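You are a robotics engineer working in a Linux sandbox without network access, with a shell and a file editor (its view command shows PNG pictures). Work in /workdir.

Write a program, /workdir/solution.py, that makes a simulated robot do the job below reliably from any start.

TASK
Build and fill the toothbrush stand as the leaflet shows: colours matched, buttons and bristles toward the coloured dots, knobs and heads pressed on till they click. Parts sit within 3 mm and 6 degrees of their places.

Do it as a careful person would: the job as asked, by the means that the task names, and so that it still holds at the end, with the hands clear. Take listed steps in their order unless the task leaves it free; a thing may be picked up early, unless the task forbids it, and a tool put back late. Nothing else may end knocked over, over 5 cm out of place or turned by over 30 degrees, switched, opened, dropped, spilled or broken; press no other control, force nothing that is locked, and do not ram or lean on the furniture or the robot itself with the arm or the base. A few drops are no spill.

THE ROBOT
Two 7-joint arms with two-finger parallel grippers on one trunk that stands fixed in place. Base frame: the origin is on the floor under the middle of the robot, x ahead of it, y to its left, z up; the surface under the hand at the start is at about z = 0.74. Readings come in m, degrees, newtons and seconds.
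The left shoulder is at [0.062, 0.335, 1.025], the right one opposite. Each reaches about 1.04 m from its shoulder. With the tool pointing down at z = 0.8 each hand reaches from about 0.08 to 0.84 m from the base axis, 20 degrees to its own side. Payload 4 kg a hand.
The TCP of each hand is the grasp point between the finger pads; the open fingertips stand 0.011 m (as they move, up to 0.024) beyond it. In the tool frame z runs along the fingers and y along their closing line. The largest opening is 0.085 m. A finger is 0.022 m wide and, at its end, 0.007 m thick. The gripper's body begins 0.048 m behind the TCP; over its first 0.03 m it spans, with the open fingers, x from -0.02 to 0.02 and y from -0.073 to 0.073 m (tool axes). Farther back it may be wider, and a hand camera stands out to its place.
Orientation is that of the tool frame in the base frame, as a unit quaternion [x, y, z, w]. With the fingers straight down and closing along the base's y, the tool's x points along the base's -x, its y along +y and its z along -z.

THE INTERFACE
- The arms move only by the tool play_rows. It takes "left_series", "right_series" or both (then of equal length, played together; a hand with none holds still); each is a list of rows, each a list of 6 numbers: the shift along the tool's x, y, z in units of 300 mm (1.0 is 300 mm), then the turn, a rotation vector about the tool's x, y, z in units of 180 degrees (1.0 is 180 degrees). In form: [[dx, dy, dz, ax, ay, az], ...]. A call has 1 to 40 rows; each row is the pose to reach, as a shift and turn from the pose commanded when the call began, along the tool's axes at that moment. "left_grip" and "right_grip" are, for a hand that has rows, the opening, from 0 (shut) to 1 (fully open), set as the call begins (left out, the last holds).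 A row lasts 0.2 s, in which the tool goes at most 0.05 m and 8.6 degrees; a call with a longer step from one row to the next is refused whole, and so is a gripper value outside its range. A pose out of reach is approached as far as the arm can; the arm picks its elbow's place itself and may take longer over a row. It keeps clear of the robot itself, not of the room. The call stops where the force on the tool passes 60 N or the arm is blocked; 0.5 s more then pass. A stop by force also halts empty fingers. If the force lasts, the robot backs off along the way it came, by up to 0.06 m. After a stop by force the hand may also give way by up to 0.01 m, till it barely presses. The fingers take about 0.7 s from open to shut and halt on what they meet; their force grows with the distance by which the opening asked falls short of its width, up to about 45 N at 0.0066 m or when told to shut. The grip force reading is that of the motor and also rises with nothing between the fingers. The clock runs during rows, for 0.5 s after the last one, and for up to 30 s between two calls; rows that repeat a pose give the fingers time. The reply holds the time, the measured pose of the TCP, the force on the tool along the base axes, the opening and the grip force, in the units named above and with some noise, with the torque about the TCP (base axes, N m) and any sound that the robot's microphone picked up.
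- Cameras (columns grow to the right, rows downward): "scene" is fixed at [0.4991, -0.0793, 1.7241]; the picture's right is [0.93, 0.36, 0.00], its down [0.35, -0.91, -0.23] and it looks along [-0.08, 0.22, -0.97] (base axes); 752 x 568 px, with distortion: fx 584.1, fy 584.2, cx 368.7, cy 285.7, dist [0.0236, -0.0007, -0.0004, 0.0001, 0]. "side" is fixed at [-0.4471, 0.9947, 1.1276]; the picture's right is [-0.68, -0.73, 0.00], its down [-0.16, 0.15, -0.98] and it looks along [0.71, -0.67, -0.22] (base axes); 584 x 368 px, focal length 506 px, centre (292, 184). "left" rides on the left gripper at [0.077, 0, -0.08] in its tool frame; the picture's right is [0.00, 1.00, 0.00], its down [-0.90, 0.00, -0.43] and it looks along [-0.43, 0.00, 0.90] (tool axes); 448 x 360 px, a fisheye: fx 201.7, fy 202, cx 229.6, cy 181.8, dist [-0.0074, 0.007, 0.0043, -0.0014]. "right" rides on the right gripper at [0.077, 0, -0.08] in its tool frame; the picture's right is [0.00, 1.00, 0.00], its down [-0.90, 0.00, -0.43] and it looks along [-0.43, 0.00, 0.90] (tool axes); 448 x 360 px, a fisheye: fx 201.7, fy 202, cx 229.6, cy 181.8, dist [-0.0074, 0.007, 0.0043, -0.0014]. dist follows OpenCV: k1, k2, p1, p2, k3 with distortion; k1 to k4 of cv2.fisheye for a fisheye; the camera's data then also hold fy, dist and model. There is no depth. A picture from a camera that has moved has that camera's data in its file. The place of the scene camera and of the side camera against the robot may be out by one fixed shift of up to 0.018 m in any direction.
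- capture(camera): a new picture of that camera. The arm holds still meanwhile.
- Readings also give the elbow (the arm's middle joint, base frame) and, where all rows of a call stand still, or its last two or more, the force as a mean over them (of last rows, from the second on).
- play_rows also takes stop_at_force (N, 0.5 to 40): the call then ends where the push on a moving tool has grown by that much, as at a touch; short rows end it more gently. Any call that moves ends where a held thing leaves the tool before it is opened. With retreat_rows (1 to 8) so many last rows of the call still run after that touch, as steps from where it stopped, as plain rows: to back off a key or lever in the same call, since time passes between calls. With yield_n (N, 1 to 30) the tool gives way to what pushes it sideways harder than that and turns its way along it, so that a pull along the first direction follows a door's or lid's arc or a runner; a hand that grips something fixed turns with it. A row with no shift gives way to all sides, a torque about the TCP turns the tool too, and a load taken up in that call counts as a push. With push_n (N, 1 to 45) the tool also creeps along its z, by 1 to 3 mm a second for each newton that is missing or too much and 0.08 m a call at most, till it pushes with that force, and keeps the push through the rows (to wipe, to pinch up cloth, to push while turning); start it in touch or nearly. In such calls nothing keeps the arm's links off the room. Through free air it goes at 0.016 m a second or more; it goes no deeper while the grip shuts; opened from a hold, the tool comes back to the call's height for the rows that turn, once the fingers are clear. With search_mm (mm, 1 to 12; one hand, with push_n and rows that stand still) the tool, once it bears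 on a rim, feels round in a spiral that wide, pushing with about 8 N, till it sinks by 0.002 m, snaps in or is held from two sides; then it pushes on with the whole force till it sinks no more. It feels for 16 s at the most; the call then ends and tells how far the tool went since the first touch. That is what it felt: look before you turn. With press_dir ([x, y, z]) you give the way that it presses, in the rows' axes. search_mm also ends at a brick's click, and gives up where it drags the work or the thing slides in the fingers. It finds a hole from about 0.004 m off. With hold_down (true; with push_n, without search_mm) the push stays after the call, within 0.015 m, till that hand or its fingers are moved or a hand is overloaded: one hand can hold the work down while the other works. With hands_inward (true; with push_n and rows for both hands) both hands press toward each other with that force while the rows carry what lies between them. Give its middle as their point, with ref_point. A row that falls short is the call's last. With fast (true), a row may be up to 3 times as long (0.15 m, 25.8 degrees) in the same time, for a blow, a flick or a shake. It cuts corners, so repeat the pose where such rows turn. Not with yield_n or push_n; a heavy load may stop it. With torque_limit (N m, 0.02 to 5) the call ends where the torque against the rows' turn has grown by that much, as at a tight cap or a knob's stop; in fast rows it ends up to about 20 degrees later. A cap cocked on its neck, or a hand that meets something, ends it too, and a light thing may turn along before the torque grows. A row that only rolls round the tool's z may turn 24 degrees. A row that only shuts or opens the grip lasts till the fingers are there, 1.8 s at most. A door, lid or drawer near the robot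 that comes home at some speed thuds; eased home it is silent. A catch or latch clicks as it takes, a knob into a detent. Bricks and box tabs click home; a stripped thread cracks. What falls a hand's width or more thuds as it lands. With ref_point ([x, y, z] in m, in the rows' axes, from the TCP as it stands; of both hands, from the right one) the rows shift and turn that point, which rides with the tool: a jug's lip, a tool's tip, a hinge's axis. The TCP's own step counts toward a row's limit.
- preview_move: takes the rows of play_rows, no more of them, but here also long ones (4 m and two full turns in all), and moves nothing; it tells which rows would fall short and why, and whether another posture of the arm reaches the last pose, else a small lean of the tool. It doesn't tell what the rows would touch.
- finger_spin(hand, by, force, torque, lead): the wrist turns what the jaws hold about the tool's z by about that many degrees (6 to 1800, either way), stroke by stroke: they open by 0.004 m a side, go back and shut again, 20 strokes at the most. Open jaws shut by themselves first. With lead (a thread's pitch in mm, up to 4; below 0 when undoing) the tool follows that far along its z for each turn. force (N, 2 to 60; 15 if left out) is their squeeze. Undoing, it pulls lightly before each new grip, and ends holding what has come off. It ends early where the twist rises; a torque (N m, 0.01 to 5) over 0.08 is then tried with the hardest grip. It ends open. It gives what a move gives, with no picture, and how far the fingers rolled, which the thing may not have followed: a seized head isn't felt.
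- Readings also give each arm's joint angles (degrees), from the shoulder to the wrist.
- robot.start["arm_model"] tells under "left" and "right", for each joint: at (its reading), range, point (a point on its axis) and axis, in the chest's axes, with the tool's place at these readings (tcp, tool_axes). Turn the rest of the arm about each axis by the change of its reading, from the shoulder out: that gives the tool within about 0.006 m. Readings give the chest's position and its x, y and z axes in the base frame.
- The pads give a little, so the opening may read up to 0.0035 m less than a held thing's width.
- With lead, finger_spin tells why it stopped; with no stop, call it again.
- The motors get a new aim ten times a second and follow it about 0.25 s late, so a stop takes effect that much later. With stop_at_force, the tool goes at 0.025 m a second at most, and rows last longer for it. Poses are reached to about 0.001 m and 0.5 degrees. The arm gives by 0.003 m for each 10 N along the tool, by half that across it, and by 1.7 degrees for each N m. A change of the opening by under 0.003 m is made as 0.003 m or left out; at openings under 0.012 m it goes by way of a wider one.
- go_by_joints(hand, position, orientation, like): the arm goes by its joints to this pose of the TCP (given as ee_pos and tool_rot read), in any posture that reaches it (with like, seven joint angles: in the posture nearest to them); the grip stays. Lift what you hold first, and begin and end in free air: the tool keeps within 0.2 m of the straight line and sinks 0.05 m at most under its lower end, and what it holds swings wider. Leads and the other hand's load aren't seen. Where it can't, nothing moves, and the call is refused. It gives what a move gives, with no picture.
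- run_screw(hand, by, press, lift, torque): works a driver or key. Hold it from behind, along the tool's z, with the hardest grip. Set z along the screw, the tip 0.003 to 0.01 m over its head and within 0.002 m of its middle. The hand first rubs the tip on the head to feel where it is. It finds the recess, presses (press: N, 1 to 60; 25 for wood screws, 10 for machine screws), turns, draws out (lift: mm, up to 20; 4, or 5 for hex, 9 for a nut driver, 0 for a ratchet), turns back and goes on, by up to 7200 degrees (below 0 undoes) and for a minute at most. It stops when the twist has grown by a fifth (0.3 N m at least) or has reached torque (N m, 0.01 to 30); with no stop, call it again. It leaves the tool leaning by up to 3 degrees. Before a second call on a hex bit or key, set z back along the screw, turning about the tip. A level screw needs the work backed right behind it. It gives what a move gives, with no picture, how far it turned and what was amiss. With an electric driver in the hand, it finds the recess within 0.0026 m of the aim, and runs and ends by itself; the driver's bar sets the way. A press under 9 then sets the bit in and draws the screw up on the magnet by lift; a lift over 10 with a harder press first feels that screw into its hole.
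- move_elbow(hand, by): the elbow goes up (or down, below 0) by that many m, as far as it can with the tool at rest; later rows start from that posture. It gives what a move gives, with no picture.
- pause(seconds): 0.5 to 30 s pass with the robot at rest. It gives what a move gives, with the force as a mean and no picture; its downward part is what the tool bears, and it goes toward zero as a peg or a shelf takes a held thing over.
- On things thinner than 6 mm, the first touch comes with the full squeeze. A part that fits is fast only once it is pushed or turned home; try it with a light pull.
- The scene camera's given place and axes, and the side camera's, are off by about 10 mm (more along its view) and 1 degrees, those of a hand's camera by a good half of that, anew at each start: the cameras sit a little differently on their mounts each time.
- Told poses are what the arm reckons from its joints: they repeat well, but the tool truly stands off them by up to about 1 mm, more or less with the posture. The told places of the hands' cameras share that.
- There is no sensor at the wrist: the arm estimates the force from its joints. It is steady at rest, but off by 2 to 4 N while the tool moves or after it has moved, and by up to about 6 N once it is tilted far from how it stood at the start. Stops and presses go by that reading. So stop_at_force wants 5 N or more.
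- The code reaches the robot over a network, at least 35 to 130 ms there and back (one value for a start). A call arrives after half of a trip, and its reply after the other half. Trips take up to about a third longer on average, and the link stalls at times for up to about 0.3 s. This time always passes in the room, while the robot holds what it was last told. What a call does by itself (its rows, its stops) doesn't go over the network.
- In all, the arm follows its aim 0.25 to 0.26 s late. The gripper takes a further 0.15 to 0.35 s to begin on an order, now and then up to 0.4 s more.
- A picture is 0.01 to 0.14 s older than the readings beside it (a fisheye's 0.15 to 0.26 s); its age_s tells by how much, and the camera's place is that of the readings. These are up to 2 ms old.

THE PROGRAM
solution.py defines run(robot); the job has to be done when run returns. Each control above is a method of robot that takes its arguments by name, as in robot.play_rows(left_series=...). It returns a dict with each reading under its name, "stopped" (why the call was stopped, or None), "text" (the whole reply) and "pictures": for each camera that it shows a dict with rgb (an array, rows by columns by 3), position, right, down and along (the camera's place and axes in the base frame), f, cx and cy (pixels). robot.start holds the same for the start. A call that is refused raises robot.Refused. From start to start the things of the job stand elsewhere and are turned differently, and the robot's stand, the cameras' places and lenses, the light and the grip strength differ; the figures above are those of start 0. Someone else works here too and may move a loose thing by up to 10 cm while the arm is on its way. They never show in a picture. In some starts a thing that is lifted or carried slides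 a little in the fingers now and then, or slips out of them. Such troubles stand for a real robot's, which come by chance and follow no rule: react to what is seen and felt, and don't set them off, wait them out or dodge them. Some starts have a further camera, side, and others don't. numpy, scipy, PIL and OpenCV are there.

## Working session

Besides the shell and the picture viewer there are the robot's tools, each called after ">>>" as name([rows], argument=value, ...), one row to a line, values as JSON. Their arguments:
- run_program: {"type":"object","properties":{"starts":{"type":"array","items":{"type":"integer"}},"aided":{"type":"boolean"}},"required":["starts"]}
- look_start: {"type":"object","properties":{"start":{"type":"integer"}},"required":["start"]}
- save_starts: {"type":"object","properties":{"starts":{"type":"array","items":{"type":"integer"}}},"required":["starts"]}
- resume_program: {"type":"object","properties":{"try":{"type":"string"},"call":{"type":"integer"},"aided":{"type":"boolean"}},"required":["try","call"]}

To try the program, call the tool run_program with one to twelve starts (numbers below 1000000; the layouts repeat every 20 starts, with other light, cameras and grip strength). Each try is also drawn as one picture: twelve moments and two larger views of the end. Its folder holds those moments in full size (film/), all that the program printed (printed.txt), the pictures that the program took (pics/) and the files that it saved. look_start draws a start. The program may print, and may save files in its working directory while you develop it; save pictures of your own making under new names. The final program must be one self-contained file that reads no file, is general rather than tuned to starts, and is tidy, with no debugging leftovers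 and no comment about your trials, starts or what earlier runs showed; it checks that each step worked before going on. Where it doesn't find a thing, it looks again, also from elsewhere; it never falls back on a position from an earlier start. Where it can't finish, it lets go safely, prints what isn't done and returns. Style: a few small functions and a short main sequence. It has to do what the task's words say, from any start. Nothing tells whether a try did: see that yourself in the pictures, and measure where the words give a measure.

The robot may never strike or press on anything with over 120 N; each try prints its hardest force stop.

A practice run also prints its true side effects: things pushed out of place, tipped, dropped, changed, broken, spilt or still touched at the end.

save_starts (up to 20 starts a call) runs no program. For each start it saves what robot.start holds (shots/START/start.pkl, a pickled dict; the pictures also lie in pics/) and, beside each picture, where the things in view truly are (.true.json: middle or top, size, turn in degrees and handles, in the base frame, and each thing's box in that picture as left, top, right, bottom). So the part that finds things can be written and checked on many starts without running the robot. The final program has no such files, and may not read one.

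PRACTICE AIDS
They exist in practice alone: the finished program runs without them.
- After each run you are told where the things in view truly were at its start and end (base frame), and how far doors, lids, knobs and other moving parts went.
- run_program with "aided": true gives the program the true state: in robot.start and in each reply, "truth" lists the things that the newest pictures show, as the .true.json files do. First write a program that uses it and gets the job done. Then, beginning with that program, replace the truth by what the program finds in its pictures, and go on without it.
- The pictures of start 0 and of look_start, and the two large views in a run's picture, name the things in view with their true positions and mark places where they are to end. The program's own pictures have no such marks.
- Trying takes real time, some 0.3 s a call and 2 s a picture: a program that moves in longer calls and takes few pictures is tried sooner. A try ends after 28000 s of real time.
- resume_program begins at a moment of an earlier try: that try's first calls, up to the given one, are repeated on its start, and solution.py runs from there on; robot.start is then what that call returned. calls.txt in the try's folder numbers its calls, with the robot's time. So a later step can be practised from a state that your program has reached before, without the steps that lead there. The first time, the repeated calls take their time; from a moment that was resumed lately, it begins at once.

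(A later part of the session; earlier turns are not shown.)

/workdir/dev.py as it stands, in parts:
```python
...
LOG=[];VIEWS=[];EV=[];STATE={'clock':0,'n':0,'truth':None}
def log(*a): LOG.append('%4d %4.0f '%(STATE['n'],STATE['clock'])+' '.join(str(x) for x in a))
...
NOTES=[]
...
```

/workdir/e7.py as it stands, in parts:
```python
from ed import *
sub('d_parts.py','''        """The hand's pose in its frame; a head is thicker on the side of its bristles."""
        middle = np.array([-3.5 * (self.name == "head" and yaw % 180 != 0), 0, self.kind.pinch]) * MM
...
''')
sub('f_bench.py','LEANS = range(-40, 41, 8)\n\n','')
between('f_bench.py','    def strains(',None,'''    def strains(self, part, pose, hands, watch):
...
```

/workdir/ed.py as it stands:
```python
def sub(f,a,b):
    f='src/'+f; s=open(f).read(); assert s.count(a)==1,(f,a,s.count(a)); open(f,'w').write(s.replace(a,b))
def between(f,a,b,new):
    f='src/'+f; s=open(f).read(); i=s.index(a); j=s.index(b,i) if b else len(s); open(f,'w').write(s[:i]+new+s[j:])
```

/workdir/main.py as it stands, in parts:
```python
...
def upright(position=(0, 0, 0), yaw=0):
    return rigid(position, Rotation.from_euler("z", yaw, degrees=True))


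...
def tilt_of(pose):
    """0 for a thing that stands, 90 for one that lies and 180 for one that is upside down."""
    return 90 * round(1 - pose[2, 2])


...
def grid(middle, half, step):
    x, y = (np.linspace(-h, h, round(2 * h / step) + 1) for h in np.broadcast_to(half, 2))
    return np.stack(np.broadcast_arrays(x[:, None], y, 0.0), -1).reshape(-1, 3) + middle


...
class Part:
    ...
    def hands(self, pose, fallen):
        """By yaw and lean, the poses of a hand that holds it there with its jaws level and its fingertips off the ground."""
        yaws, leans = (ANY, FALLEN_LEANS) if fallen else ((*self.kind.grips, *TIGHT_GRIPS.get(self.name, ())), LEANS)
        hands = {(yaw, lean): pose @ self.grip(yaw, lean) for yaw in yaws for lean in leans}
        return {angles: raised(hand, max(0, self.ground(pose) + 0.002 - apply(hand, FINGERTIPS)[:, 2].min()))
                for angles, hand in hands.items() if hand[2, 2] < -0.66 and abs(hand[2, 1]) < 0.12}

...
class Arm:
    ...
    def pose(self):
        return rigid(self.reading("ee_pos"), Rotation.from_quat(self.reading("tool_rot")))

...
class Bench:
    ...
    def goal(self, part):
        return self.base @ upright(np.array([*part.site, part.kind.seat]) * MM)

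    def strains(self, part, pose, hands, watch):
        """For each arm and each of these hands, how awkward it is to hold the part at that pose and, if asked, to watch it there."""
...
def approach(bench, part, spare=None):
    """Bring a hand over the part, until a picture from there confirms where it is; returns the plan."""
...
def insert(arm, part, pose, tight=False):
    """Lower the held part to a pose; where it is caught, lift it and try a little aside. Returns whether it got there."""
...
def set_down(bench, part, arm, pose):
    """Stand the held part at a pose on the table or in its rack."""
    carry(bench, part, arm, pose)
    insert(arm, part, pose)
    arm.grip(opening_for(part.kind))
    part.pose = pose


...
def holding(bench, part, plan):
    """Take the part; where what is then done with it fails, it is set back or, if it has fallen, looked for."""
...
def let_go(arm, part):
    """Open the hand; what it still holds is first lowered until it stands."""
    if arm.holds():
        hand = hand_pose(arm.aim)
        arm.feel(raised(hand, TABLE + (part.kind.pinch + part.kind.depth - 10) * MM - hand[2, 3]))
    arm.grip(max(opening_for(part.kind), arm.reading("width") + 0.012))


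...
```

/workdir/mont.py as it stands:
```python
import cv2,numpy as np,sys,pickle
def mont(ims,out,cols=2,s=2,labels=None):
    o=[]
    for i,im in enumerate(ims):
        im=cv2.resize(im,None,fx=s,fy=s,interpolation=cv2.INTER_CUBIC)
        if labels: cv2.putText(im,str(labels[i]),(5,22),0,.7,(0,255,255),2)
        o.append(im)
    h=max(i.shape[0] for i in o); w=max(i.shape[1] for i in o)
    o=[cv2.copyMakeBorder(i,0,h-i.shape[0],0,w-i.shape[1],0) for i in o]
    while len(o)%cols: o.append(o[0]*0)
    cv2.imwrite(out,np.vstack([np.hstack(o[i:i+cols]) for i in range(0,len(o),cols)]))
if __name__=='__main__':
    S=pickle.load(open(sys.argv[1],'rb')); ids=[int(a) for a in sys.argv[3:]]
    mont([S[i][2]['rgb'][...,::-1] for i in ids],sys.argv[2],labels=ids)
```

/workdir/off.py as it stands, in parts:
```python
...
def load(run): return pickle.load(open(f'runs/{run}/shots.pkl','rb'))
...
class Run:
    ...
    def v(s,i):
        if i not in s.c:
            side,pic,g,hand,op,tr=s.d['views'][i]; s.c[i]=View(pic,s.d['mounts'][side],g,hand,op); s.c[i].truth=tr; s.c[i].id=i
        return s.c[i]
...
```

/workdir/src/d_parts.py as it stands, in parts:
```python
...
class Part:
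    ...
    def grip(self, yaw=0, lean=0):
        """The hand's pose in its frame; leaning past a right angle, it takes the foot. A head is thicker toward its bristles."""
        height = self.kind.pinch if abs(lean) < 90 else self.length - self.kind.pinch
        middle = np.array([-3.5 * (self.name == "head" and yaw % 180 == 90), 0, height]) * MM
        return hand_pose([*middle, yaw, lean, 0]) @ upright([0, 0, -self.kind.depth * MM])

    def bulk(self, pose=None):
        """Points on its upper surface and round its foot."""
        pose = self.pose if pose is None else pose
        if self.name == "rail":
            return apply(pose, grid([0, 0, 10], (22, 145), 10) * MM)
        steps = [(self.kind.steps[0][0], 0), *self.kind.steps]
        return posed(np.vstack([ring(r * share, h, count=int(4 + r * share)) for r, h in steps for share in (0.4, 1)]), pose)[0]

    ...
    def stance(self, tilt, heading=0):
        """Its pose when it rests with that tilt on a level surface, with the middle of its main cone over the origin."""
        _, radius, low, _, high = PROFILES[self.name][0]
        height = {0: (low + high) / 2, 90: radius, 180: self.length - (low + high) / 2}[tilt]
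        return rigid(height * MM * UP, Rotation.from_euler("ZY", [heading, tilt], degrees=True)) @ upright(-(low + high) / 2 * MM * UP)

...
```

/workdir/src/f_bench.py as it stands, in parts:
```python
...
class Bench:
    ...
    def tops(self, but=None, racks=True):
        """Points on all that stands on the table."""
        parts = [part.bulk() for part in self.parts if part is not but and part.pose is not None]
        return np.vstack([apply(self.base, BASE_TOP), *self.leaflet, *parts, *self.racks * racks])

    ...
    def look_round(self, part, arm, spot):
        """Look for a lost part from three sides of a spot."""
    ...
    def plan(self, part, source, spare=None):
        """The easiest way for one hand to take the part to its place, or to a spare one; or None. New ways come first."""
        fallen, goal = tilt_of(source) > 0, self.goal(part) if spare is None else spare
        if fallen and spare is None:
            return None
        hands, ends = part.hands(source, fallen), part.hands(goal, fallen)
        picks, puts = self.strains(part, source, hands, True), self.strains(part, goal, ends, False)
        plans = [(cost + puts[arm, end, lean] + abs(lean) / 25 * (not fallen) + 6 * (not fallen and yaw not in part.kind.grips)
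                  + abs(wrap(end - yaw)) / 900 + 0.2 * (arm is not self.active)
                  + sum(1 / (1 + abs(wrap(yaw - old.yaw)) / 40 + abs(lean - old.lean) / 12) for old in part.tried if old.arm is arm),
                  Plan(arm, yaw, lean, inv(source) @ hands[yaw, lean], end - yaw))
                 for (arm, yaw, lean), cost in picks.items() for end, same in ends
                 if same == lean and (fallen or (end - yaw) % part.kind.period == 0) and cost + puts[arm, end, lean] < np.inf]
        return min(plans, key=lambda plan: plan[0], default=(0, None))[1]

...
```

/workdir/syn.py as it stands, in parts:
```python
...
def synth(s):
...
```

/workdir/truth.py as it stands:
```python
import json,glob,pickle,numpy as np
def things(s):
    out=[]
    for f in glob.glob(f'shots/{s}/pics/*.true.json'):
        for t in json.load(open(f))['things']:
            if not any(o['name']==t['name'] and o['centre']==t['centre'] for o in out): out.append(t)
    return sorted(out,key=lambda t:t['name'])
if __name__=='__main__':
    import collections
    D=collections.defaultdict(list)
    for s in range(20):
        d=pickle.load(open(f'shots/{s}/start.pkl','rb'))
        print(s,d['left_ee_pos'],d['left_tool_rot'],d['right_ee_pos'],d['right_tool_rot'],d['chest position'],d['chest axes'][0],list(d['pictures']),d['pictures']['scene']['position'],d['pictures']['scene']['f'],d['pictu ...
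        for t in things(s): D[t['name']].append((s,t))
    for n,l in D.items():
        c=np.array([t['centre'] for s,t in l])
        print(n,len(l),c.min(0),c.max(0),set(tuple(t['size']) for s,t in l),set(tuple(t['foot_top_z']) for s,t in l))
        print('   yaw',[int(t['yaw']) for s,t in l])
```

```bash
cd /workdir; cat build.py; cat > t53.py <<'E'
from syn import *
for s,nm in ((7,'green head'),(6,'tube'),(4,'beaker'),(9,'knob')):
    b=synth(s)
    for p in b.parts:
        if str(p)==nm:
            H=p.hands(p.pose,False); E=p.hands(b.goal(p),False); A=b.strains(p,p.pose,H,True); B=b.strains(p,b.goal(p),E,False)
            o=sorted((c+B[a,e,l2],a.side[0],y,e,l,c,B[a,e,l2]) for (a,y,l),c in A.items() for e,l2 in E if l2==l and (e-y)%p.kind.period==0)
            seen=set(); out=[]
            for x in o:
                if x[4] not in seen or p.name=='head': seen.add(x[4]); out.append('%s %d>%d/%d %.1f+%.1f'%x[1:])
            print(s,nm,p.pose[:2,3]*1e3,out[:9])
        p.pose=b.goal(p)
E
python t53.py
```

```text
import glob
open('main.py','w').write(''.join(open(f).read() for f in sorted(glob.glob('src/*.py'))).rstrip('\n')+'\n')
7 green head [ 605.81 -199.03] ['r -90>-90/24 1.6+1.3', 'r -90>-90/16 1.4+1.6', 'l 90>90/24 1.7+1.2', 'r -90>-90/32 1.9+1.4', 'l 90>90/32 2.1+1.2', 'l -90>-90/-16 2.3+1.2', 'l 90>90/16 2.3+1.2', 'l 90>90/40 2.7+1.2', 'r -90>-90/40 2.7+1.7']
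6 tube [ 260. -440.] ['r 0>0/-40 2.1+1.3', 'r 180>180/40 2.1+1.3', 'r 0>0/-32 3.2+1.3', 'r 0>0/-8 3.4+1.8', 'r 180>180/32 3.2+2.6', 'r 0>0/-24 5.5+1.3', 'r 0>0/-16 5.8+1.3', 'l 0>0/0 inf+inf', 'l 0>0/8 inf+inf']
4 beaker [698. 284.] ['l -75>15/-40 1.7+1.2', 'l 105>-165/40 1.7+1.2', 'l -75>15/-32 1.9+1.3', 'l -75>15/-24 2.1+1.4', 'l 105>-180/32 2.5+1.6', 'l -75>15/-16 3.1+1.5', 'l -60>0/-8 7.1+1.7', 'l -180>-180/0 inf+inf', 'l -180>-180/8 inf+inf']
9 knob [ 496. -180.] ['r -135>-105/32 5.4+1.2', 'r -135>-105/40 5.8+1.2', 'l -135>-180/24 5.8+1.2', 'l 45>-120/-24 5.8+1.2', 'l 45>-120/-16 6.2+1.2', 'r 45>-180/-8 7.3+1.2', 'r 45>-90/-32 7.4+1.2', 'l -135>-180/16 8.2+1.2', 'r 45>-75/-40 9.5+1.2']
9 knob [ 398. -323.] ['r -180>-15/-16 1.2+1.2', 'r -135>-15/-24 1.2+1.2', 'r -120>-30/-32 1.2+1.2', 'r -105>-180/40 1.2+1.2', 'r -90>-180/32 1.2+1.2', 'r 30>-180/16 1.2+1.2', 'r 30>-180/24 1.2+1.2', 'r 75>-30/-40 1.2+1.2', 'r -180>0/-8 1.3+1.2']
```

```bash
cd /workdir; grep -n "=====.*head" runs/027_start34/log.txt | head -1; awk '/===== red head/,/===== beaker/' runs/027_start34/log.txt | grep 'plan\|inhand\|inspect\|snap\|gap\|take\|grip.: 0.0' | sed 's/  */ /g' | cut -c1-150 | uniq; python - <<'E'
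from off import *
r=Run('027_start34')
for e in r.ev:
    if 'head' in e[0] and e[5] in('take','inspect'): print(e[0],e[5],[(t['name'][:5],t['centre'],t['yaw']) for t in r.v(e[1][0]).truth if 'head' in t['name'] and t['name'][:3]==e[0][:3]])
E
```

```text
1239: 678 1227 ===== red head [ 553.7 -203.2  749.4][ 4.8  0.  -0. ]
 678 1227 plan red head right grip [-85. -0.] turn 0
 682 1234 plan red head right grip [-83. 0.] turn 0
 684 1239 gap -0.3
 686 1240 fit take red head.outline [132] sup 0.88 d [0. 1. 0.] [ 0. -0. -0.4] -> [ 554. -201.8 749.4] 6.6
 687 1242 r play {'right_grip': 0.0} [ 551.4 -203. 821.9] F [3.6 2.4 1.3] w14.7 g42 q3467 [-7. 92. 48. 77.] 
 690 1246 inhand [-0.5 -0.4 -1. ] [ 1.5 1.1 -0. ]
 692 1250 gap 17.4
 700 1259 r play {'right_grip': 0.0} [ 498.3 -25.4 1010.2] F [0.2 1.7 0.7] w0.0 g31 q3467 [-9. 68. 79. 52.] 
 701 1261 gap 31.1
 705 1264 r play {'stop_at_force': 40} [495.9 -27.6 989.3] F [ 0. 1.1 23.5] w0.0 g30 q3467 [-9. 72. 76. 52.] ['heard: snap']
 710 1269 fit inspect red head.outline [134] sup 0.82 d [-0.2 0.3 0. ] [0.3 0.1 2.9] -> [501.4 -26.7 891.9] 2.8
 710 1269 plan green head right grip [-69. -0.] turn 0
 714 1274 plan green head right grip [-69. 0.] turn 0
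 716 1279 gap -0.2
 718 1280 fit take green head.outline [136] sup 0.78 d [-0.2 -0.5 0. ] [ 0. 0. -0.4] -> [ 554.1 -299.3 749.4] 20.3
 719 1282 r play {'right_grip': 0.0} [ 551.4 -299.4 821.6] F [4. 2.8 0.4] w14.7 g43 q3467 [-10. 95. 46. 100.] 
 722 1287 inhand [-0.2 -0.7 -0.3] [ 1.3 1.4 -0. ]
 724 1292 gap 16.9
 732 1300 r play {'right_grip': 0.0} [ 499.1 25.1 1010. ] F [ 1.3 1.2 -0.4] w0.0 g30 q3467 [-10. 60. 83. 47.] 
 733 1302 gap 30.8
 737 1305 r play {'stop_at_force': 40} [496.6 24.4 989.2] F [ 0.2 0.7 25.6] w0.0 g32 q3467 [-10. 63. 80. 47.] ['heard: snap']
 742 1310 fit inspect green head.outline [138] sup 0.84 d [0.2 0.5 0. ] [ 0.2 -0.2 -1.4] -> [501.9 25.2 891.8] -1.5
 742 1310 plan blue head right grip [-106. -0.] turn 0
 746 1315 plan blue head right grip [-99. 0.] turn 0
 748 1321 gap 0.0
 750 1322 fit take blue head.outline [140] sup 0.83 d [-0.2 0.3 0. ] [ 0. 0. -0.2] -> [ 554.3 -249.9 749.4] -9.7
 751 1323 r play {'right_grip': 0.0} [ 551.6 -249.6 821.7] F [ 4.4 1.4 -0.5] w14.7 g43 q3467 [-5. 94. 46. 67.] 
 754 1329 inhand [-0.5 -0.8 -1.4] [1.2 1.5 0. ]
 756 1333 gap 18.0
 764 1342 r play {'right_grip': 0.0} [ 499.2 77.2 1009.5] F [0.5 1.1 0.1] w0.0 g31 q3467 [-12. 49. 88. 42.] 
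 765 1345 gap 31.6
 770 1349 r play {'stop_at_force': 40} [496.6 76. 989.4] F [ 0.7 1.5 31.7] w0.0 g33 q3467 [-12. 53. 84. 42.] ['heard: snap']
 775 1354 fit inspect blue head.outline [142] sup 0.77 d [0.4 0.3 0. ] [ 0.2 -0.4 0.1] -> [501.8 76.8 891.9] 0.1
 775 1354 plan purple head right grip [-121. -0.] turn 0
 779 1361 plan purple head right grip [-116. 0.] turn 0
 781 1366 gap 0.1
 783 1367 fit take purple head.outline [144] sup 0.77 d [-0.1 0.2 0. ] [0. 0. 0.2] -> [ 554.6 -346.1 749.4] -25.9
 784 1368 r play {'right_grip': 0.0} [ 552.2 -344.7 822.2] F [1.1 2.8 2.6] w14.7 g43 q3467 [-4. 95. 46. 63.] 
 787 1373 inhand [-0.1 -0.5 -0.4] [1.1 0.8 0. ]
 789 1377 gap 17.5
 797 1385 r play {'right_grip': 0.0} [ 499.1 -78.3 1010.4] F [1.7 2.2 1. ] w0.0 g30 q3467 [-16. 75. 77. 54.] 
 798 1388 gap 30.7
 802 1391 r play {'stop_at_force': 40} [496.8 -79.4 989.9] F [ 1.8 1.2 23.6] w0.0 g31 q3467 [-16. 77. 74. 54.] ['heard: snap']
 807 1395 fit inspect purple head.outline [146] sup 0.90 d [-0. 0.4 0. ] [ 0.5 -0.3 0.1] -> [502.2 -78.2 892. ] 0.2
red head.outline take []
red head.outline inspect []
green head.outline take []
green head.outline inspect []
blue head.outline take []
blue head.outline inspect []
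purple head.outline take []
purple head.outline inspect []
```

```bash
cd /workdir; python - <<'E'
from ed import *
sub('f_bench.py','abs(lean) / 25 * (not fallen) + 6 * (not fallen and yaw not in part.kind.grips)','(not fallen) * ((lean / 22) ** 2 + 6 * (yaw not in part.kind.grips))')
sub('d_parts.py','-3.5 * (self','-2.8 * (self')
E
cat >> dev.py <<'E'
def toppling(names):
    """practice only: lay parts down before they are installed, to exercise the recovery"""
    install,hands=M.install,M.Part.hands; done=set()
    def lay(b,part,tilt,rng):
        spots=M.grid([.44,0,b.base[2,3]-M.BASE_HEIGHT],(.16,.44),.02); tree=M.cKDTree(b.tops(part)[:,:2]); n=0
        for s in rng.permutation(spots):
            place=M.upright(s)@part.stance(tilt,rng.uniform(0,360))
            if tree.query(part.bulk(place)[:,:2])[0].min()<.03: continue
            n+=1
            if n>25: return log('CANNOT LAY')
            k=len(LOG); ok=b.plan(part,part.pose,place); del LOG[k:]
            if ok: break
        plan=M.approach(b,part,place)
        with M.holding(b,part,plan): M.set_down(b,part,plan.arm,place@M.upright(yaw=plan.turn))
        NOTES[-1:]=['LAID %s %s/%d'%(part,(place[:3,3]*1e3).round().astype(int),tilt)]; log(NOTES[-1])
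        b.look_round(part,plan.arm,place[:3,3]); return True
    def inst(b,part):
        rng=np.random.default_rng(STATE['n']+int(1e4*abs(STATE['seed'])))
        if part.name in names and part.name not in done:
            done.add(part.name); STATE['part']=str(part)
            try:
                M.Part.hands=lambda s,p,f:hands(s,p,True)
                try: ok=lay(b,part,90,rng)
                finally: M.Part.hands=hands
                if ok and part.pose is not None and M.tilt_of(part.pose) and rng.random()<.5: lay(b,part,180 if part.name in('cup','knob') else 90,rng)
            except M.Trouble as e: log('LAYING',e); M.let_go(b.active,part)
            part.tried=[]
        try: install(b,part)
        except M.Trouble:
            if part.name not in('beaker','timer','tube','head','knob'): raise
    M.install=inst
E
cat > solution.py <<'E'
import sys; sys.path.insert(0,'/workdir')
import dev
dev.toppling(['cup','post','knob','handle','head','beaker','timer','tube'])
run=dev.run
E
python build.py; python -c "import solution"
```

```text
(no output)
```

>>> run_program(starts=[28,30], aided=true)

```text
start 28: the program ran to its end; ended at 2234 s after 1321 calls; force stops 0; side effects: none; picture: runs/028_start28/film.png
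truly, at the start (base frame, m): square post middle [0.405, -0.209, 0.796], turned -90.0 degrees; square post middle [0.405, -0.271, 0.796], turned -90.0 degrees; brush rail middle [0.234, -0.106, 0.745], turned 94.0 degrees; blue drip cup middle [0.387, 0.353, 0.751], turned 21.0 degrees; blue toothbrush handle middle [0.5, 0.263, 0.824], turned -78.0 degrees; green drip cup middle [0.313, 0.269, 0.751], turned 137.0 degrees; green toothbrush handle middle [0.5, 0.379, 0.824], turned -115.0 degrees; red drip cup middle [0.236, 0.302, 0.751], turned -128.0 degrees; red toothbrush handle middle [0.5, 0.205, 0.824], turned -60.0 degrees; purple drip cup middle [0.429, 0.438, 0.751], turned 135.0 degrees; purple toothbrush handle middle [0.5, 0.321, 0.824], turned -98.0 degrees; rinsing beaker middle [0.277, 0.177, 0.776], turned 154.0 degrees; mint toothpaste middle [0.31, -0.176, 0.795], turned -106.0 degrees; sand timer middle [0.493, -0.415, 0.78], turned -7.0 degrees; post knob middle [0.663, -0.267, 0.75], turned 35.0 degrees; post knob middle [0.339, -0.349, 0.75], turned 94.0 degrees
truly, at the end (base frame, m): square post middle [0.453, 0.128, 0.8], turned -180.0 degrees; square post middle [0.453, -0.128, 0.8], turned -90.0 degrees; brush rail middle [0.453, 0.0, 0.835], turned 90.0 degrees; blue drip cup middle [0.453, 0.079, 0.759], turned 67.0 degrees; blue toothbrush handle middle [0.454, 0.079, 0.831], turned -90.0 degrees; green drip cup middle [0.454, 0.026, 0.759], turned -163.0 degrees; green toothbrush handle middle [0.454, 0.025, 0.831], turned -88.0 degrees; red drip cup middle [0.453, -0.025, 0.759], turned 180.0 degrees; red toothbrush handle middle [0.453, -0.025, 0.831], turned -90.0 degrees; purple drip cup middle [0.454, -0.078, 0.759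], turned 105.0 degrees; purple toothbrush handle middle [0.453, -0.078, 0.831], turned -90.0 degrees; rinsing beaker middle [0.387, 0.085, 0.784], turned -114.0 degrees; mint toothpaste middle [0.386, 0.0, 0.803], turned -89.0 degrees; sand timer middle [0.387, -0.079, 0.788], turned 44.0 degrees; post knob middle [0.36, 0.319, 0.75], turned 133.0 degrees; post knob middle [0.453, -0.128, 0.851], turned 94.0 degrees
red cup: no hand can take it to its place
red cup: no hand can take it to its place
knob: no hand can take it to its place
knob: the fingers missed it
knob: it is not seen in its place
knob: no hand can take it to its place
knob: it is not between the fingers
timer: the right hand did not arrive: out of reach
timer: the right hand did not arrive: out of reach
cpu 88 clock 2234 placed 19 LAID red cup [329 439 759]/90; found[351 443 759]/90; found[330 442 759]/90; red cup@125:no hand can take it to its place; red cup@126:no hand can take it to its place; found[353 444 759]/90; red cup@130:no hand can take it to its place; red cup@131:no hand can take it to its place; found[329 442 759]/90; found[329 442 759]/90; red cup@152:setdown; found[567  89 758]/90; red cup@163:no hand can take it to its place; found[567  89 759]/90; red cup@179:setdown; found[321 439 760]/180; red cup@191:no hand can take it to its place; found[321 440 740]/0; red cup@195:no hand can take it to its place; LAID post [318 447 753]/90; found[323 451 757]/90; post@305:no hand can take it to its place; found[322 448 757]/90; post@322:setdown; found[321 316 739]/0; post@350:2pecks; post@373:2pecks; LAID knob [ 291 -304  753]/90; found[ 310 -298  752]/90; knob@427:no hand can take it to its place; tube@44

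start 30: the program ran to its end; ended at 707 s after 415 calls; force stops 0; side effects: none; picture: runs/028_start30/film.png
truly, at the start (base frame, m): square post middle [0.455, -0.209, 0.796], turned -90.0 degrees; square post middle [0.455, -0.271, 0.796], turned -90.0 degrees; brush rail middle [0.315, 0.093, 0.745], turned -92.0 degrees; blue drip cup middle [0.646, 0.345, 0.751], turned 151.0 degrees; blue toothbrush handle middle [0.55, 0.263, 0.824], turned -78.0 degrees; green drip cup middle [0.387, 0.206, 0.751], turned 157.0 degrees; green toothbrush handle middle [0.55, 0.379, 0.824], turned -115.0 degrees; red drip cup middle [0.62, 0.002, 0.751], turned 103.0 degrees; red toothbrush handle middle [0.55, 0.205, 0.824], turned -60.0 degrees; purple drip cup middle [0.582, -0.129, 0.751], turned 101.0 degrees; purple toothbrush handle middle [0.55, 0.321, 0.824], turned -98.0 degrees; rinsing beaker middle [0.304, 0.383, 0.776], turned -4.0 degrees; mint toothpaste middle [0.636, -0.233, 0.795], turned -39.0 degrees; sand timer middle [0.491, -0.467, 0.78], turned 11.0 degrees; post knob middle [0.366, -0.392, 0.75], turned -13.0 degrees; post knob middle [0.378, -0.309, 0.75], turned -11.0 degrees
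truly, at the end (base frame, m): square post middle [0.376, 0.313, 0.751], turned 63.0 degrees; square post middle [0.455, -0.271, 0.796], turned -90.0 degrees; brush rail middle [0.315, 0.093, 0.745], turned -92.0 degrees; blue drip cup middle [0.504, 0.078, 0.759], turned -164.0 degrees; blue toothbrush handle middle [0.55, 0.263, 0.824], turned -78.0 degrees; green drip cup middle [0.504, 0.026, 0.759], turned 97.0 degrees; green toothbrush handle middle [0.55, 0.379, 0.824], turned -115.0 degrees; red drip cup middle [0.504, -0.025, 0.759], turned 83.0 degrees; red toothbrush handle middle [0.55, 0.205, 0.824], turned -60.0 degrees; purple drip cup middle [0.503, -0.078, 0.759], turned 146.0 degrees; purple toothbrush handle middle [0.55, 0.321, 0.824], turned -98.0 degrees; rinsing beaker middle [0.304, 0.383, 0.776], turned -4.0 degrees; mint toothpaste middle [0.636, -0.233, 0.795], turned -39.0 degrees; sand timer middle [0.491, -0.467, 0.78], turned 11.0 degrees; post knob middle [0.366, -0.392, 0.75], turned -13.0 degrees; post knob middle [0.378, -0.309, 0.75], turned -11.0 degrees
red cup: no hand can take it to its place
red cup: it is not between the fingers
post: the left hand did not arrive: out of reach
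post: the left hand did not arrive: out of reach
post: the left hand did not arrive: out of reach
post: the left hand did not arrive: out of reach
post: the left hand did not arrive: out of reach
post: the left hand did not arrive: out of reach
post: the left hand did not arrive: out of reach
post: the left hand did not arrive: out of reach
Stopped: the post does not get to its place. Not done: post, post, rail, knob, knob, red handle, green handle, blue handle, purple handle, red head, green head, blue head, purple head, beaker, timer, tube
cpu 38 clock 707 placed 4 LAID red cup [333 309 760]/90; found[337 308 758]/90; red cup@119:no hand can take it to its place; found[323 324 760]/90; found[350 291 759]/90; red cup@129:no hand can take it to its place; red cup@130:no hand can take it to its place; found[349 290 759]/90; red cup@144:slid; red cup@147:setdown; found[ 314 -193  758]/90; red cup@159:no hand can take it to its place; found[ 312 -193  760]/90; red cup@176:setdown; found[441 441 761]/180; red cup@187:no hand can take it to its place; found[441 440 764]/180; red cup@204:setdown; found[389 309 757]/90; red cup@216:no hand can take it to its place; found[389 310 760]/90; red cup@225:it is not between the fingers; red cup@226:no hand can take it to its place; found[404 327 760]/90; found[403 325 759]/90; red cup@245:slid; red cup@248:setdown; found[ 322 -200  738]/0; post@364:2pecks; LAID post [405 360 753]/90; found[402 362 756]/90; found[3
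```

```bash
cd /workdir; grep -h 'LAID\|search\|TROUBLE\|=====\|REFUS\|snap\|thud' runs/028_start28/log.txt | grep -v 'no hand can' | awk '$1>400' | sed 's/  */ /g; s/\[-*[0-9.]* -*[0-9.]* -*[0-9.]*\]$//' | cut -c1-90 | paste - - | head -60; ./lg 028_start30 372 400 all | grep -v 'fit \(standing\|fallen\)' | cut -c1-250 | tail -32
```

```text
 415 699 LAID knob [ 291 -304 753]/90	 427 725 search knob [ 310. -298.1 751.7][ 25.2 89.8 -179.8]
 427 725 ===== knob [ 310. -298.1 751.7][ 25.2 89.8 -179.8]	 453 805 search knob [ 292.9 -306.2 753.4]
 457 809 search knob [ 300.1 -302.9 743.4][ 0. -0. 0.]	 468 826 TROUBLE in take the fingers missed it
 590 970 r play {'right_grip': 0.518} [452.7 127.3 881.4] F [ 1.4 1.2 -0.3] w44.0 g0 q3467	 609 992 TROUBLE in inspect it is not seen in its place
 631 1024 search knob [620.8 408.9 744.2][ 0. -0. 0.]	 642 1043 search knob [611.3 410.2 753.7]
 646 1051 search knob [611.3 409.3 753.4]	 672 1103 search knob [ 325.3 -249.9 753.2]
 676 1113 search knob [ 323.5 -250.4 753.5][ 79.1 90. -50. ]	 701 1164 search knob [360. 319.8 760.5]
 706 1178 search knob [360. 320. 753.5]	 716 1198 TROUBLE in take it is not between the fingers
 717 1199 TROUBLE in install the knob does not get to its place	 717 1199 ===== knob [ 338.7 -347.7 740.4]
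 749 1251 r play {'stop_at_force': 40} [ 456.4 -127.9 884.8] F [ 4.6 2.4 36.1] w0.0 g32 q3	 759 1264 ===== red handle [492. 199.1 744.4][165.3 0. 0. ]
 790 1325 ===== green handle [500.2 379.9 744.4][-23.2 -0. -0. ]	 813 1377 ===== blue handle [499.5 264. 744.6][12.2 0. 0. ]
 832 1410 ===== purple handle [498.8 321.9 744.4][-5.3 0. 0. ]	 851 1446 ===== red head [ 505.7 -202.3 749.2][ 7.5 0. -0. ]
 881 1491 r play {'stop_at_force': 40} [452.9 -26.4 988.6] F [ 1.3 2.7 30. ] w0.0 g32 q346	 886 1496 ===== green head [ 504.7 -298.6 749.3][19.7 0. -0. ]
 912 1536 r play {'stop_at_force': 40} [452.3 24.3 989.7] F [ 0.7 1.2 18.8] w0.0 g32 q3467	 917 1541 ===== blue head [ 505.2 -250.6 749.3][-15.4 0. -0. ]
 945 1582 r play {'stop_at_force': 40} [453.8 76.9 989.3] F [ 2.6 0.9 23.6] w0.0 g32 q3467	 950 1587 ===== purple head [ 504.7 -346.6 749.3][-30.6 0. -0. ]
 976 1623 r play {'stop_at_force': 40} [453. -79. 989.2] F [ 2.3 2.4 14.7] w0.0 g32 q3467 	 997 1658 LAID beaker [282 256 765]/90
1008 1677 search beaker [294.1 255. 764.1]	1008 1677 ===== beaker [294.1 255. 764.1]
1013 1687 search beaker [293.3 255.6 765.4]	1037 1731 search beaker [ 321. -439.8 740.1]
1104 1838 LAID timer [ 278 -406 755]/90	1115 1857 search timer [ 289.5 -404.4 753.2]
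1115 1857 ===== timer [ 289.5 -404.4 753.2]	1120 1869 search timer None
1134 1887 search timer [ 306.1 -326. 754. ][ 77.1 89.5 179.5]	1145 1906 search timer [ 289. -405. 753.7][-109.3 89.7 173. ]
1150 1917 search timer None	1164 1933 search timer [ 289. -404.3 753.8]
1175 1953 search timer [ 289.7 -404.5 754.5]	1180 1965 search timer None
1194 1983 search timer [ 305.9 -325.2 753.9][ 80.1 89.9 -177.7]	1205 2001 search timer [ 306.2 -326.3 752.9]
1209 2007 search timer [ 309.2 -313.4 753.2]	1213 2011 search timer [ 308.7 -313.8 753.2]
1237 2056 search timer [ 316. -436.3 737.4][ 0. -0. -0.]	1249 2084 TROUBLE in put the right hand did not arrive: out of reach
1270 2128 TROUBLE in put the right hand did not arrive: out of reach	1297 2177 ===== tube [320. 440. 740.5]
 387 664 view 82 left
 387 664 fit take post.fallen_outline [82] sup 0.60 d [ 0.2 0.2 -0.1] [ 0. -0. -0.5] -> [399.3 357.1 756. ] 45.1
 388 666 l play {'left_grip': 0.0} [366.5 294.6 771.3] F [-0.5 -1.2 1.9] w22.1 g38 q3467 [110. 138. 84. 0.] 
 389 670 l play [336.1 79.7 942.1] F [-0.5 0.2 -0.2] w22.1 g37 q3467 [ 94. 90. 98. -64.] 
 390 670 l play [336.8 70.5 942.3] F [-2.8 0.9 0.3] w22.1 g38 q3467 [ 92. 89. 98. -69.] ['left hand out of reach, approached as far as the arm can: row 1 (row 1: joint 1 at its end (1 is at the should']
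 390 670 TROUBLE in set_down the left hand did not arrive: out of reach
 391 675 l play [367.5 295.1 822.7] F [-2. -2.7 0.8] w22.1 g38 q3467 [ 99. 136. 89. 6.] 
 393 676 view 83 left
 393 676 fit seen_in_hand post.outline [83] sup 0.33 d [-0.1 -0. 0.4] [-0. 0.2 -0. ] -> [400.4 357.7 807.8] 20.1
 393 676 fit seen_in_hand post.outline [83] sup 0.64 d [ 2.2 -0.6 3.2] [-0.2 1. -0. ] -> [401.9 359.9 804.4] -95.1
 393 676 inhand [-1.9 -0.6 3.4] [-0.1 1. -0.2]
 394 676 l play [365.2 292. 790.7] F [-1.4 0. 1.6] w22.1 g38 q3467 [105. 138. 89. 1.] 
 395 679 l play {'stop_at_force': 7} [364.9 291.4 771.4] F [-1.6 -2.1 4.2] w22.1 g38 q3467 [108. 138. 89. -2.] 
 395 679 gap 2.0
 396 680 l play {'left_grip': 0.4} [364.8 291.3 771.4] F [-2.5 -2. 0.3] w33.5 g0 q3467 [108. 138. 89. -2.] 
 396 680 LAYING the left hand did not arrive: out of reach
 397 682 l play {'left_grip': 0.535} [364.8 291.3 771.5] F [-2.5 -2.1 0.3] w45.5 g0 q3467 [108. 138. 89. -2.] 
 397 682 ===== post [399.3 357.1 756. ][ 45.1 89.5 162.8]
 397 682 plan post None
 397 682 TROUBLE in approach no hand can take it to its place
 397 682 plan post left grip [242. 45.] key 0 -45 turn 0 tilt 90 > (0, array([ 320., -200., 741.]))
 397 682 plan post left grip [180. 0.] key -180 0 turn 0 tilt 0 > False
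 397 682 plan post left grip [242. 45.] key 0 -45 turn 0 tilt 90 > (0, array([ 320., -200., 741.]))
 398 686 l play [364.9 291.5 917.1] F [-1.4 -0.3 2. ] w45.5 g0 q3467 [ 79. 129. 63. -32.] 
 399 690 l play [368. 293. 916.5] F [-0.7 -3.8 0.8] w45.5 g0 q3467 [ 103. 132. 100. -175.] ['left hand out of reach, approached as far as the arm can: row 17 (row 17: joint 1, 7 at its end (1 is at the s']
 399 690 TROUBLE in approach the left hand did not arrive: out of reach
 400 691 l play {'left_grip': 0.676} [367.1 293.3 916.6] F [ 0.3 -2.1 0.9] w57.7 g0 q3467 [ 103. 132. 100. -175.] 
 400 691 plan post None
 400 691 TROUBLE in approach no hand can take it to its place
 400 691 plan post left grip [242. 45.] key 0 -45 turn 0 tilt 90 > (0, array([ 320., -200., 741.]))
 400 691 plan post left grip [180. 0.] key -180 0 turn 0 tilt 0 > False
 400 691 plan post left grip [242. 45.] key 0 -45 turn 0 tilt 90 > (0, array([ 320., -200., 741.]))
```

```bash
cd /workdir; ./lg 028_start30 350 388 all | grep 'play\|go_b\|plan\|LAID' | sed 's/F \[[^]]*\]//' | cut -c1-150 | tail -32; python - <<'E'
import pickle
m=pickle.load(open('shots/0/start.pkl','rb'))['arm_model']['left']; print(m['range'],m['axis'],m['point'],m['at'])
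E
```

```text
 351 597 plan post left grip [270. -45.] key -180 -45 turn 180 tilt 0 > (90, array([405., 360., 753.]))
 352 599 l play [ 455.2 -201. 900.6]  w34.3 g0 q3467 [ 2. 93. 37. -71.] 
 353 603 l play {'stop_at_force': 7} [ 454.8 -202. 818.9]  w34.3 g0 q3467 [ -4. 94. 32. -55.] 
 356 605 l play {'left_grip': 0.0} [ 454.8 -202.1 819.4]  w22.1 g38 q3467 [ -4. 95. 32. -55.] 
 357 609 l play [403.6 79.6 957.5]  w22.1 g38 q3467 [ 28. 97. 64. -102.] 
 358 612 l play [365.6 295.6 809.5]  w22.1 g38 q3467 [ 37. 137. 23. -153.] 
 361 614 l play [365.5 294.7 777. ]  w22.1 g38 q3467 [ 40. 137. 15. -155.] 
 362 616 l play {'stop_at_force': 7} [365.2 295.1 764.9]  w22.1 g37 q3467 [ 42. 137. 12. -153.] ['stopped in row 8 (left hand): TOUCH']
 363 617 l play [364.1 296. 768.8]  w22.1 g38 q3467 [ 42. 137. 13. -153.] 
 364 619 l play {'stop_at_force': 7} [365.2 296. 764.5]  w22.1 g38 q3467 [ 42. 137. 12. -153.] ['stopped in row 4 (left hand): TOUCH']
 365 620 l play {'left_grip': 0.4} [365.3 296. 764.6]  w33.5 g0 q3467 [ 42. 137. 12. -152.] 
 365 620 LAID post [405 360 753]/90
 366 622 l play [ 365.5 296. 1059.9]  w33.5 g0 q3467 [ 44. 120. 76. -122.] 
 367 624 l play {'left_grip': 1.0} [ 366.3 295.9 1060.1]  w85.3 g0 q3467 [ 44. 120. 76. -122.] 
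 368 627 l play [ 372.3 273.9 1059.8]  w84.8 g0 q3467 [ 45. 121. 82. -50.] 
 369 630 l play [ 377.3 253.2 1059.8]  w85.3 g0 q3467 [ 63. 102. 101. 33.] 
 372 636 l play [ 515.6 369.3 1060.3]  w85.3 g0 q3467 [ 99. 80. 92. -32.] 
 375 642 l play [ 359.3 458.9 1060.2]  w85.3 g0 q3467 [110. 103. 76. -94.] 
 377 643 plan post left grip [ 63. -27.] key -180 65 turn 0 tilt 90 > (90, array([ 289., -206., 753.]))
 378 648 l play [364.7 378.7 980. ]  w84.8 g0 q3467 [ 99. 106. 84. -27.] 
 379 653 l play [369.2 299.7 900.8]  w84.8 g0 q3467 [ 90. 131. 90. 19.] 
 380 654 l play {'left_grip': 0.4} [368.3 299.5 900.3]  w34.1 g0 q3467 [ 90. 131. 90. 18.] 
 382 655 plan post left grip [ 63. -25.] key -180 65 turn 0 tilt 90 > (90, array([ 289., -206., 753.]))
 383 657 l play [366.6 294.2 900.6]  w34.1 g0 q3467 [ 89. 131. 89. 18.] 
 384 660 l play {'stop_at_force': 7} [366.4 294.8 836. ]  w34.1 g0 q3467 [ 99. 136. 85. 9.] 
 385 663 l play {'stop_at_force': 7} [366.2 294.6 770.9]  w34.1 g0 q3467 [110. 138. 84. 0.] 
 388 666 l play {'left_grip': 0.0} [366.5 294.6 771.3]  w22.1 g38 q3467 [110. 138. 84. 0.] 
[[-175.0, 175.0], [-126.0, 126.0], [-175.0, 175.0], [2.0, 145.0], [-175.0, 175.0], [-117.0, 117.0], [-175.0, 175.0]] [[0.0, 0.0, -1.0], [0.3999, 0.9166, 0.0], [0.5597, -0.2442, 0.7919], [-0.4406, 0.7216, 0.5339], [0.7953, 0.5896, -0.1405], [-0.5956, 0.8033, -0.0002], [0.0004, 0.0001, -1.0]] [[0.06, 0.33, -0.1284], [0.0622, 0.3349, 0.0], [0.1824, 0.2894, 0.1666], [0.303, 0.2334, 0.3298], [0.4716, 0.3517, 0.2971], [0.5559, 0.414, 0.2822], [0.5561, 0.4139, 0.1148]] [23.57, 37.63, 60.97, 79.05, -32.64, 81.9, -143.44]
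```

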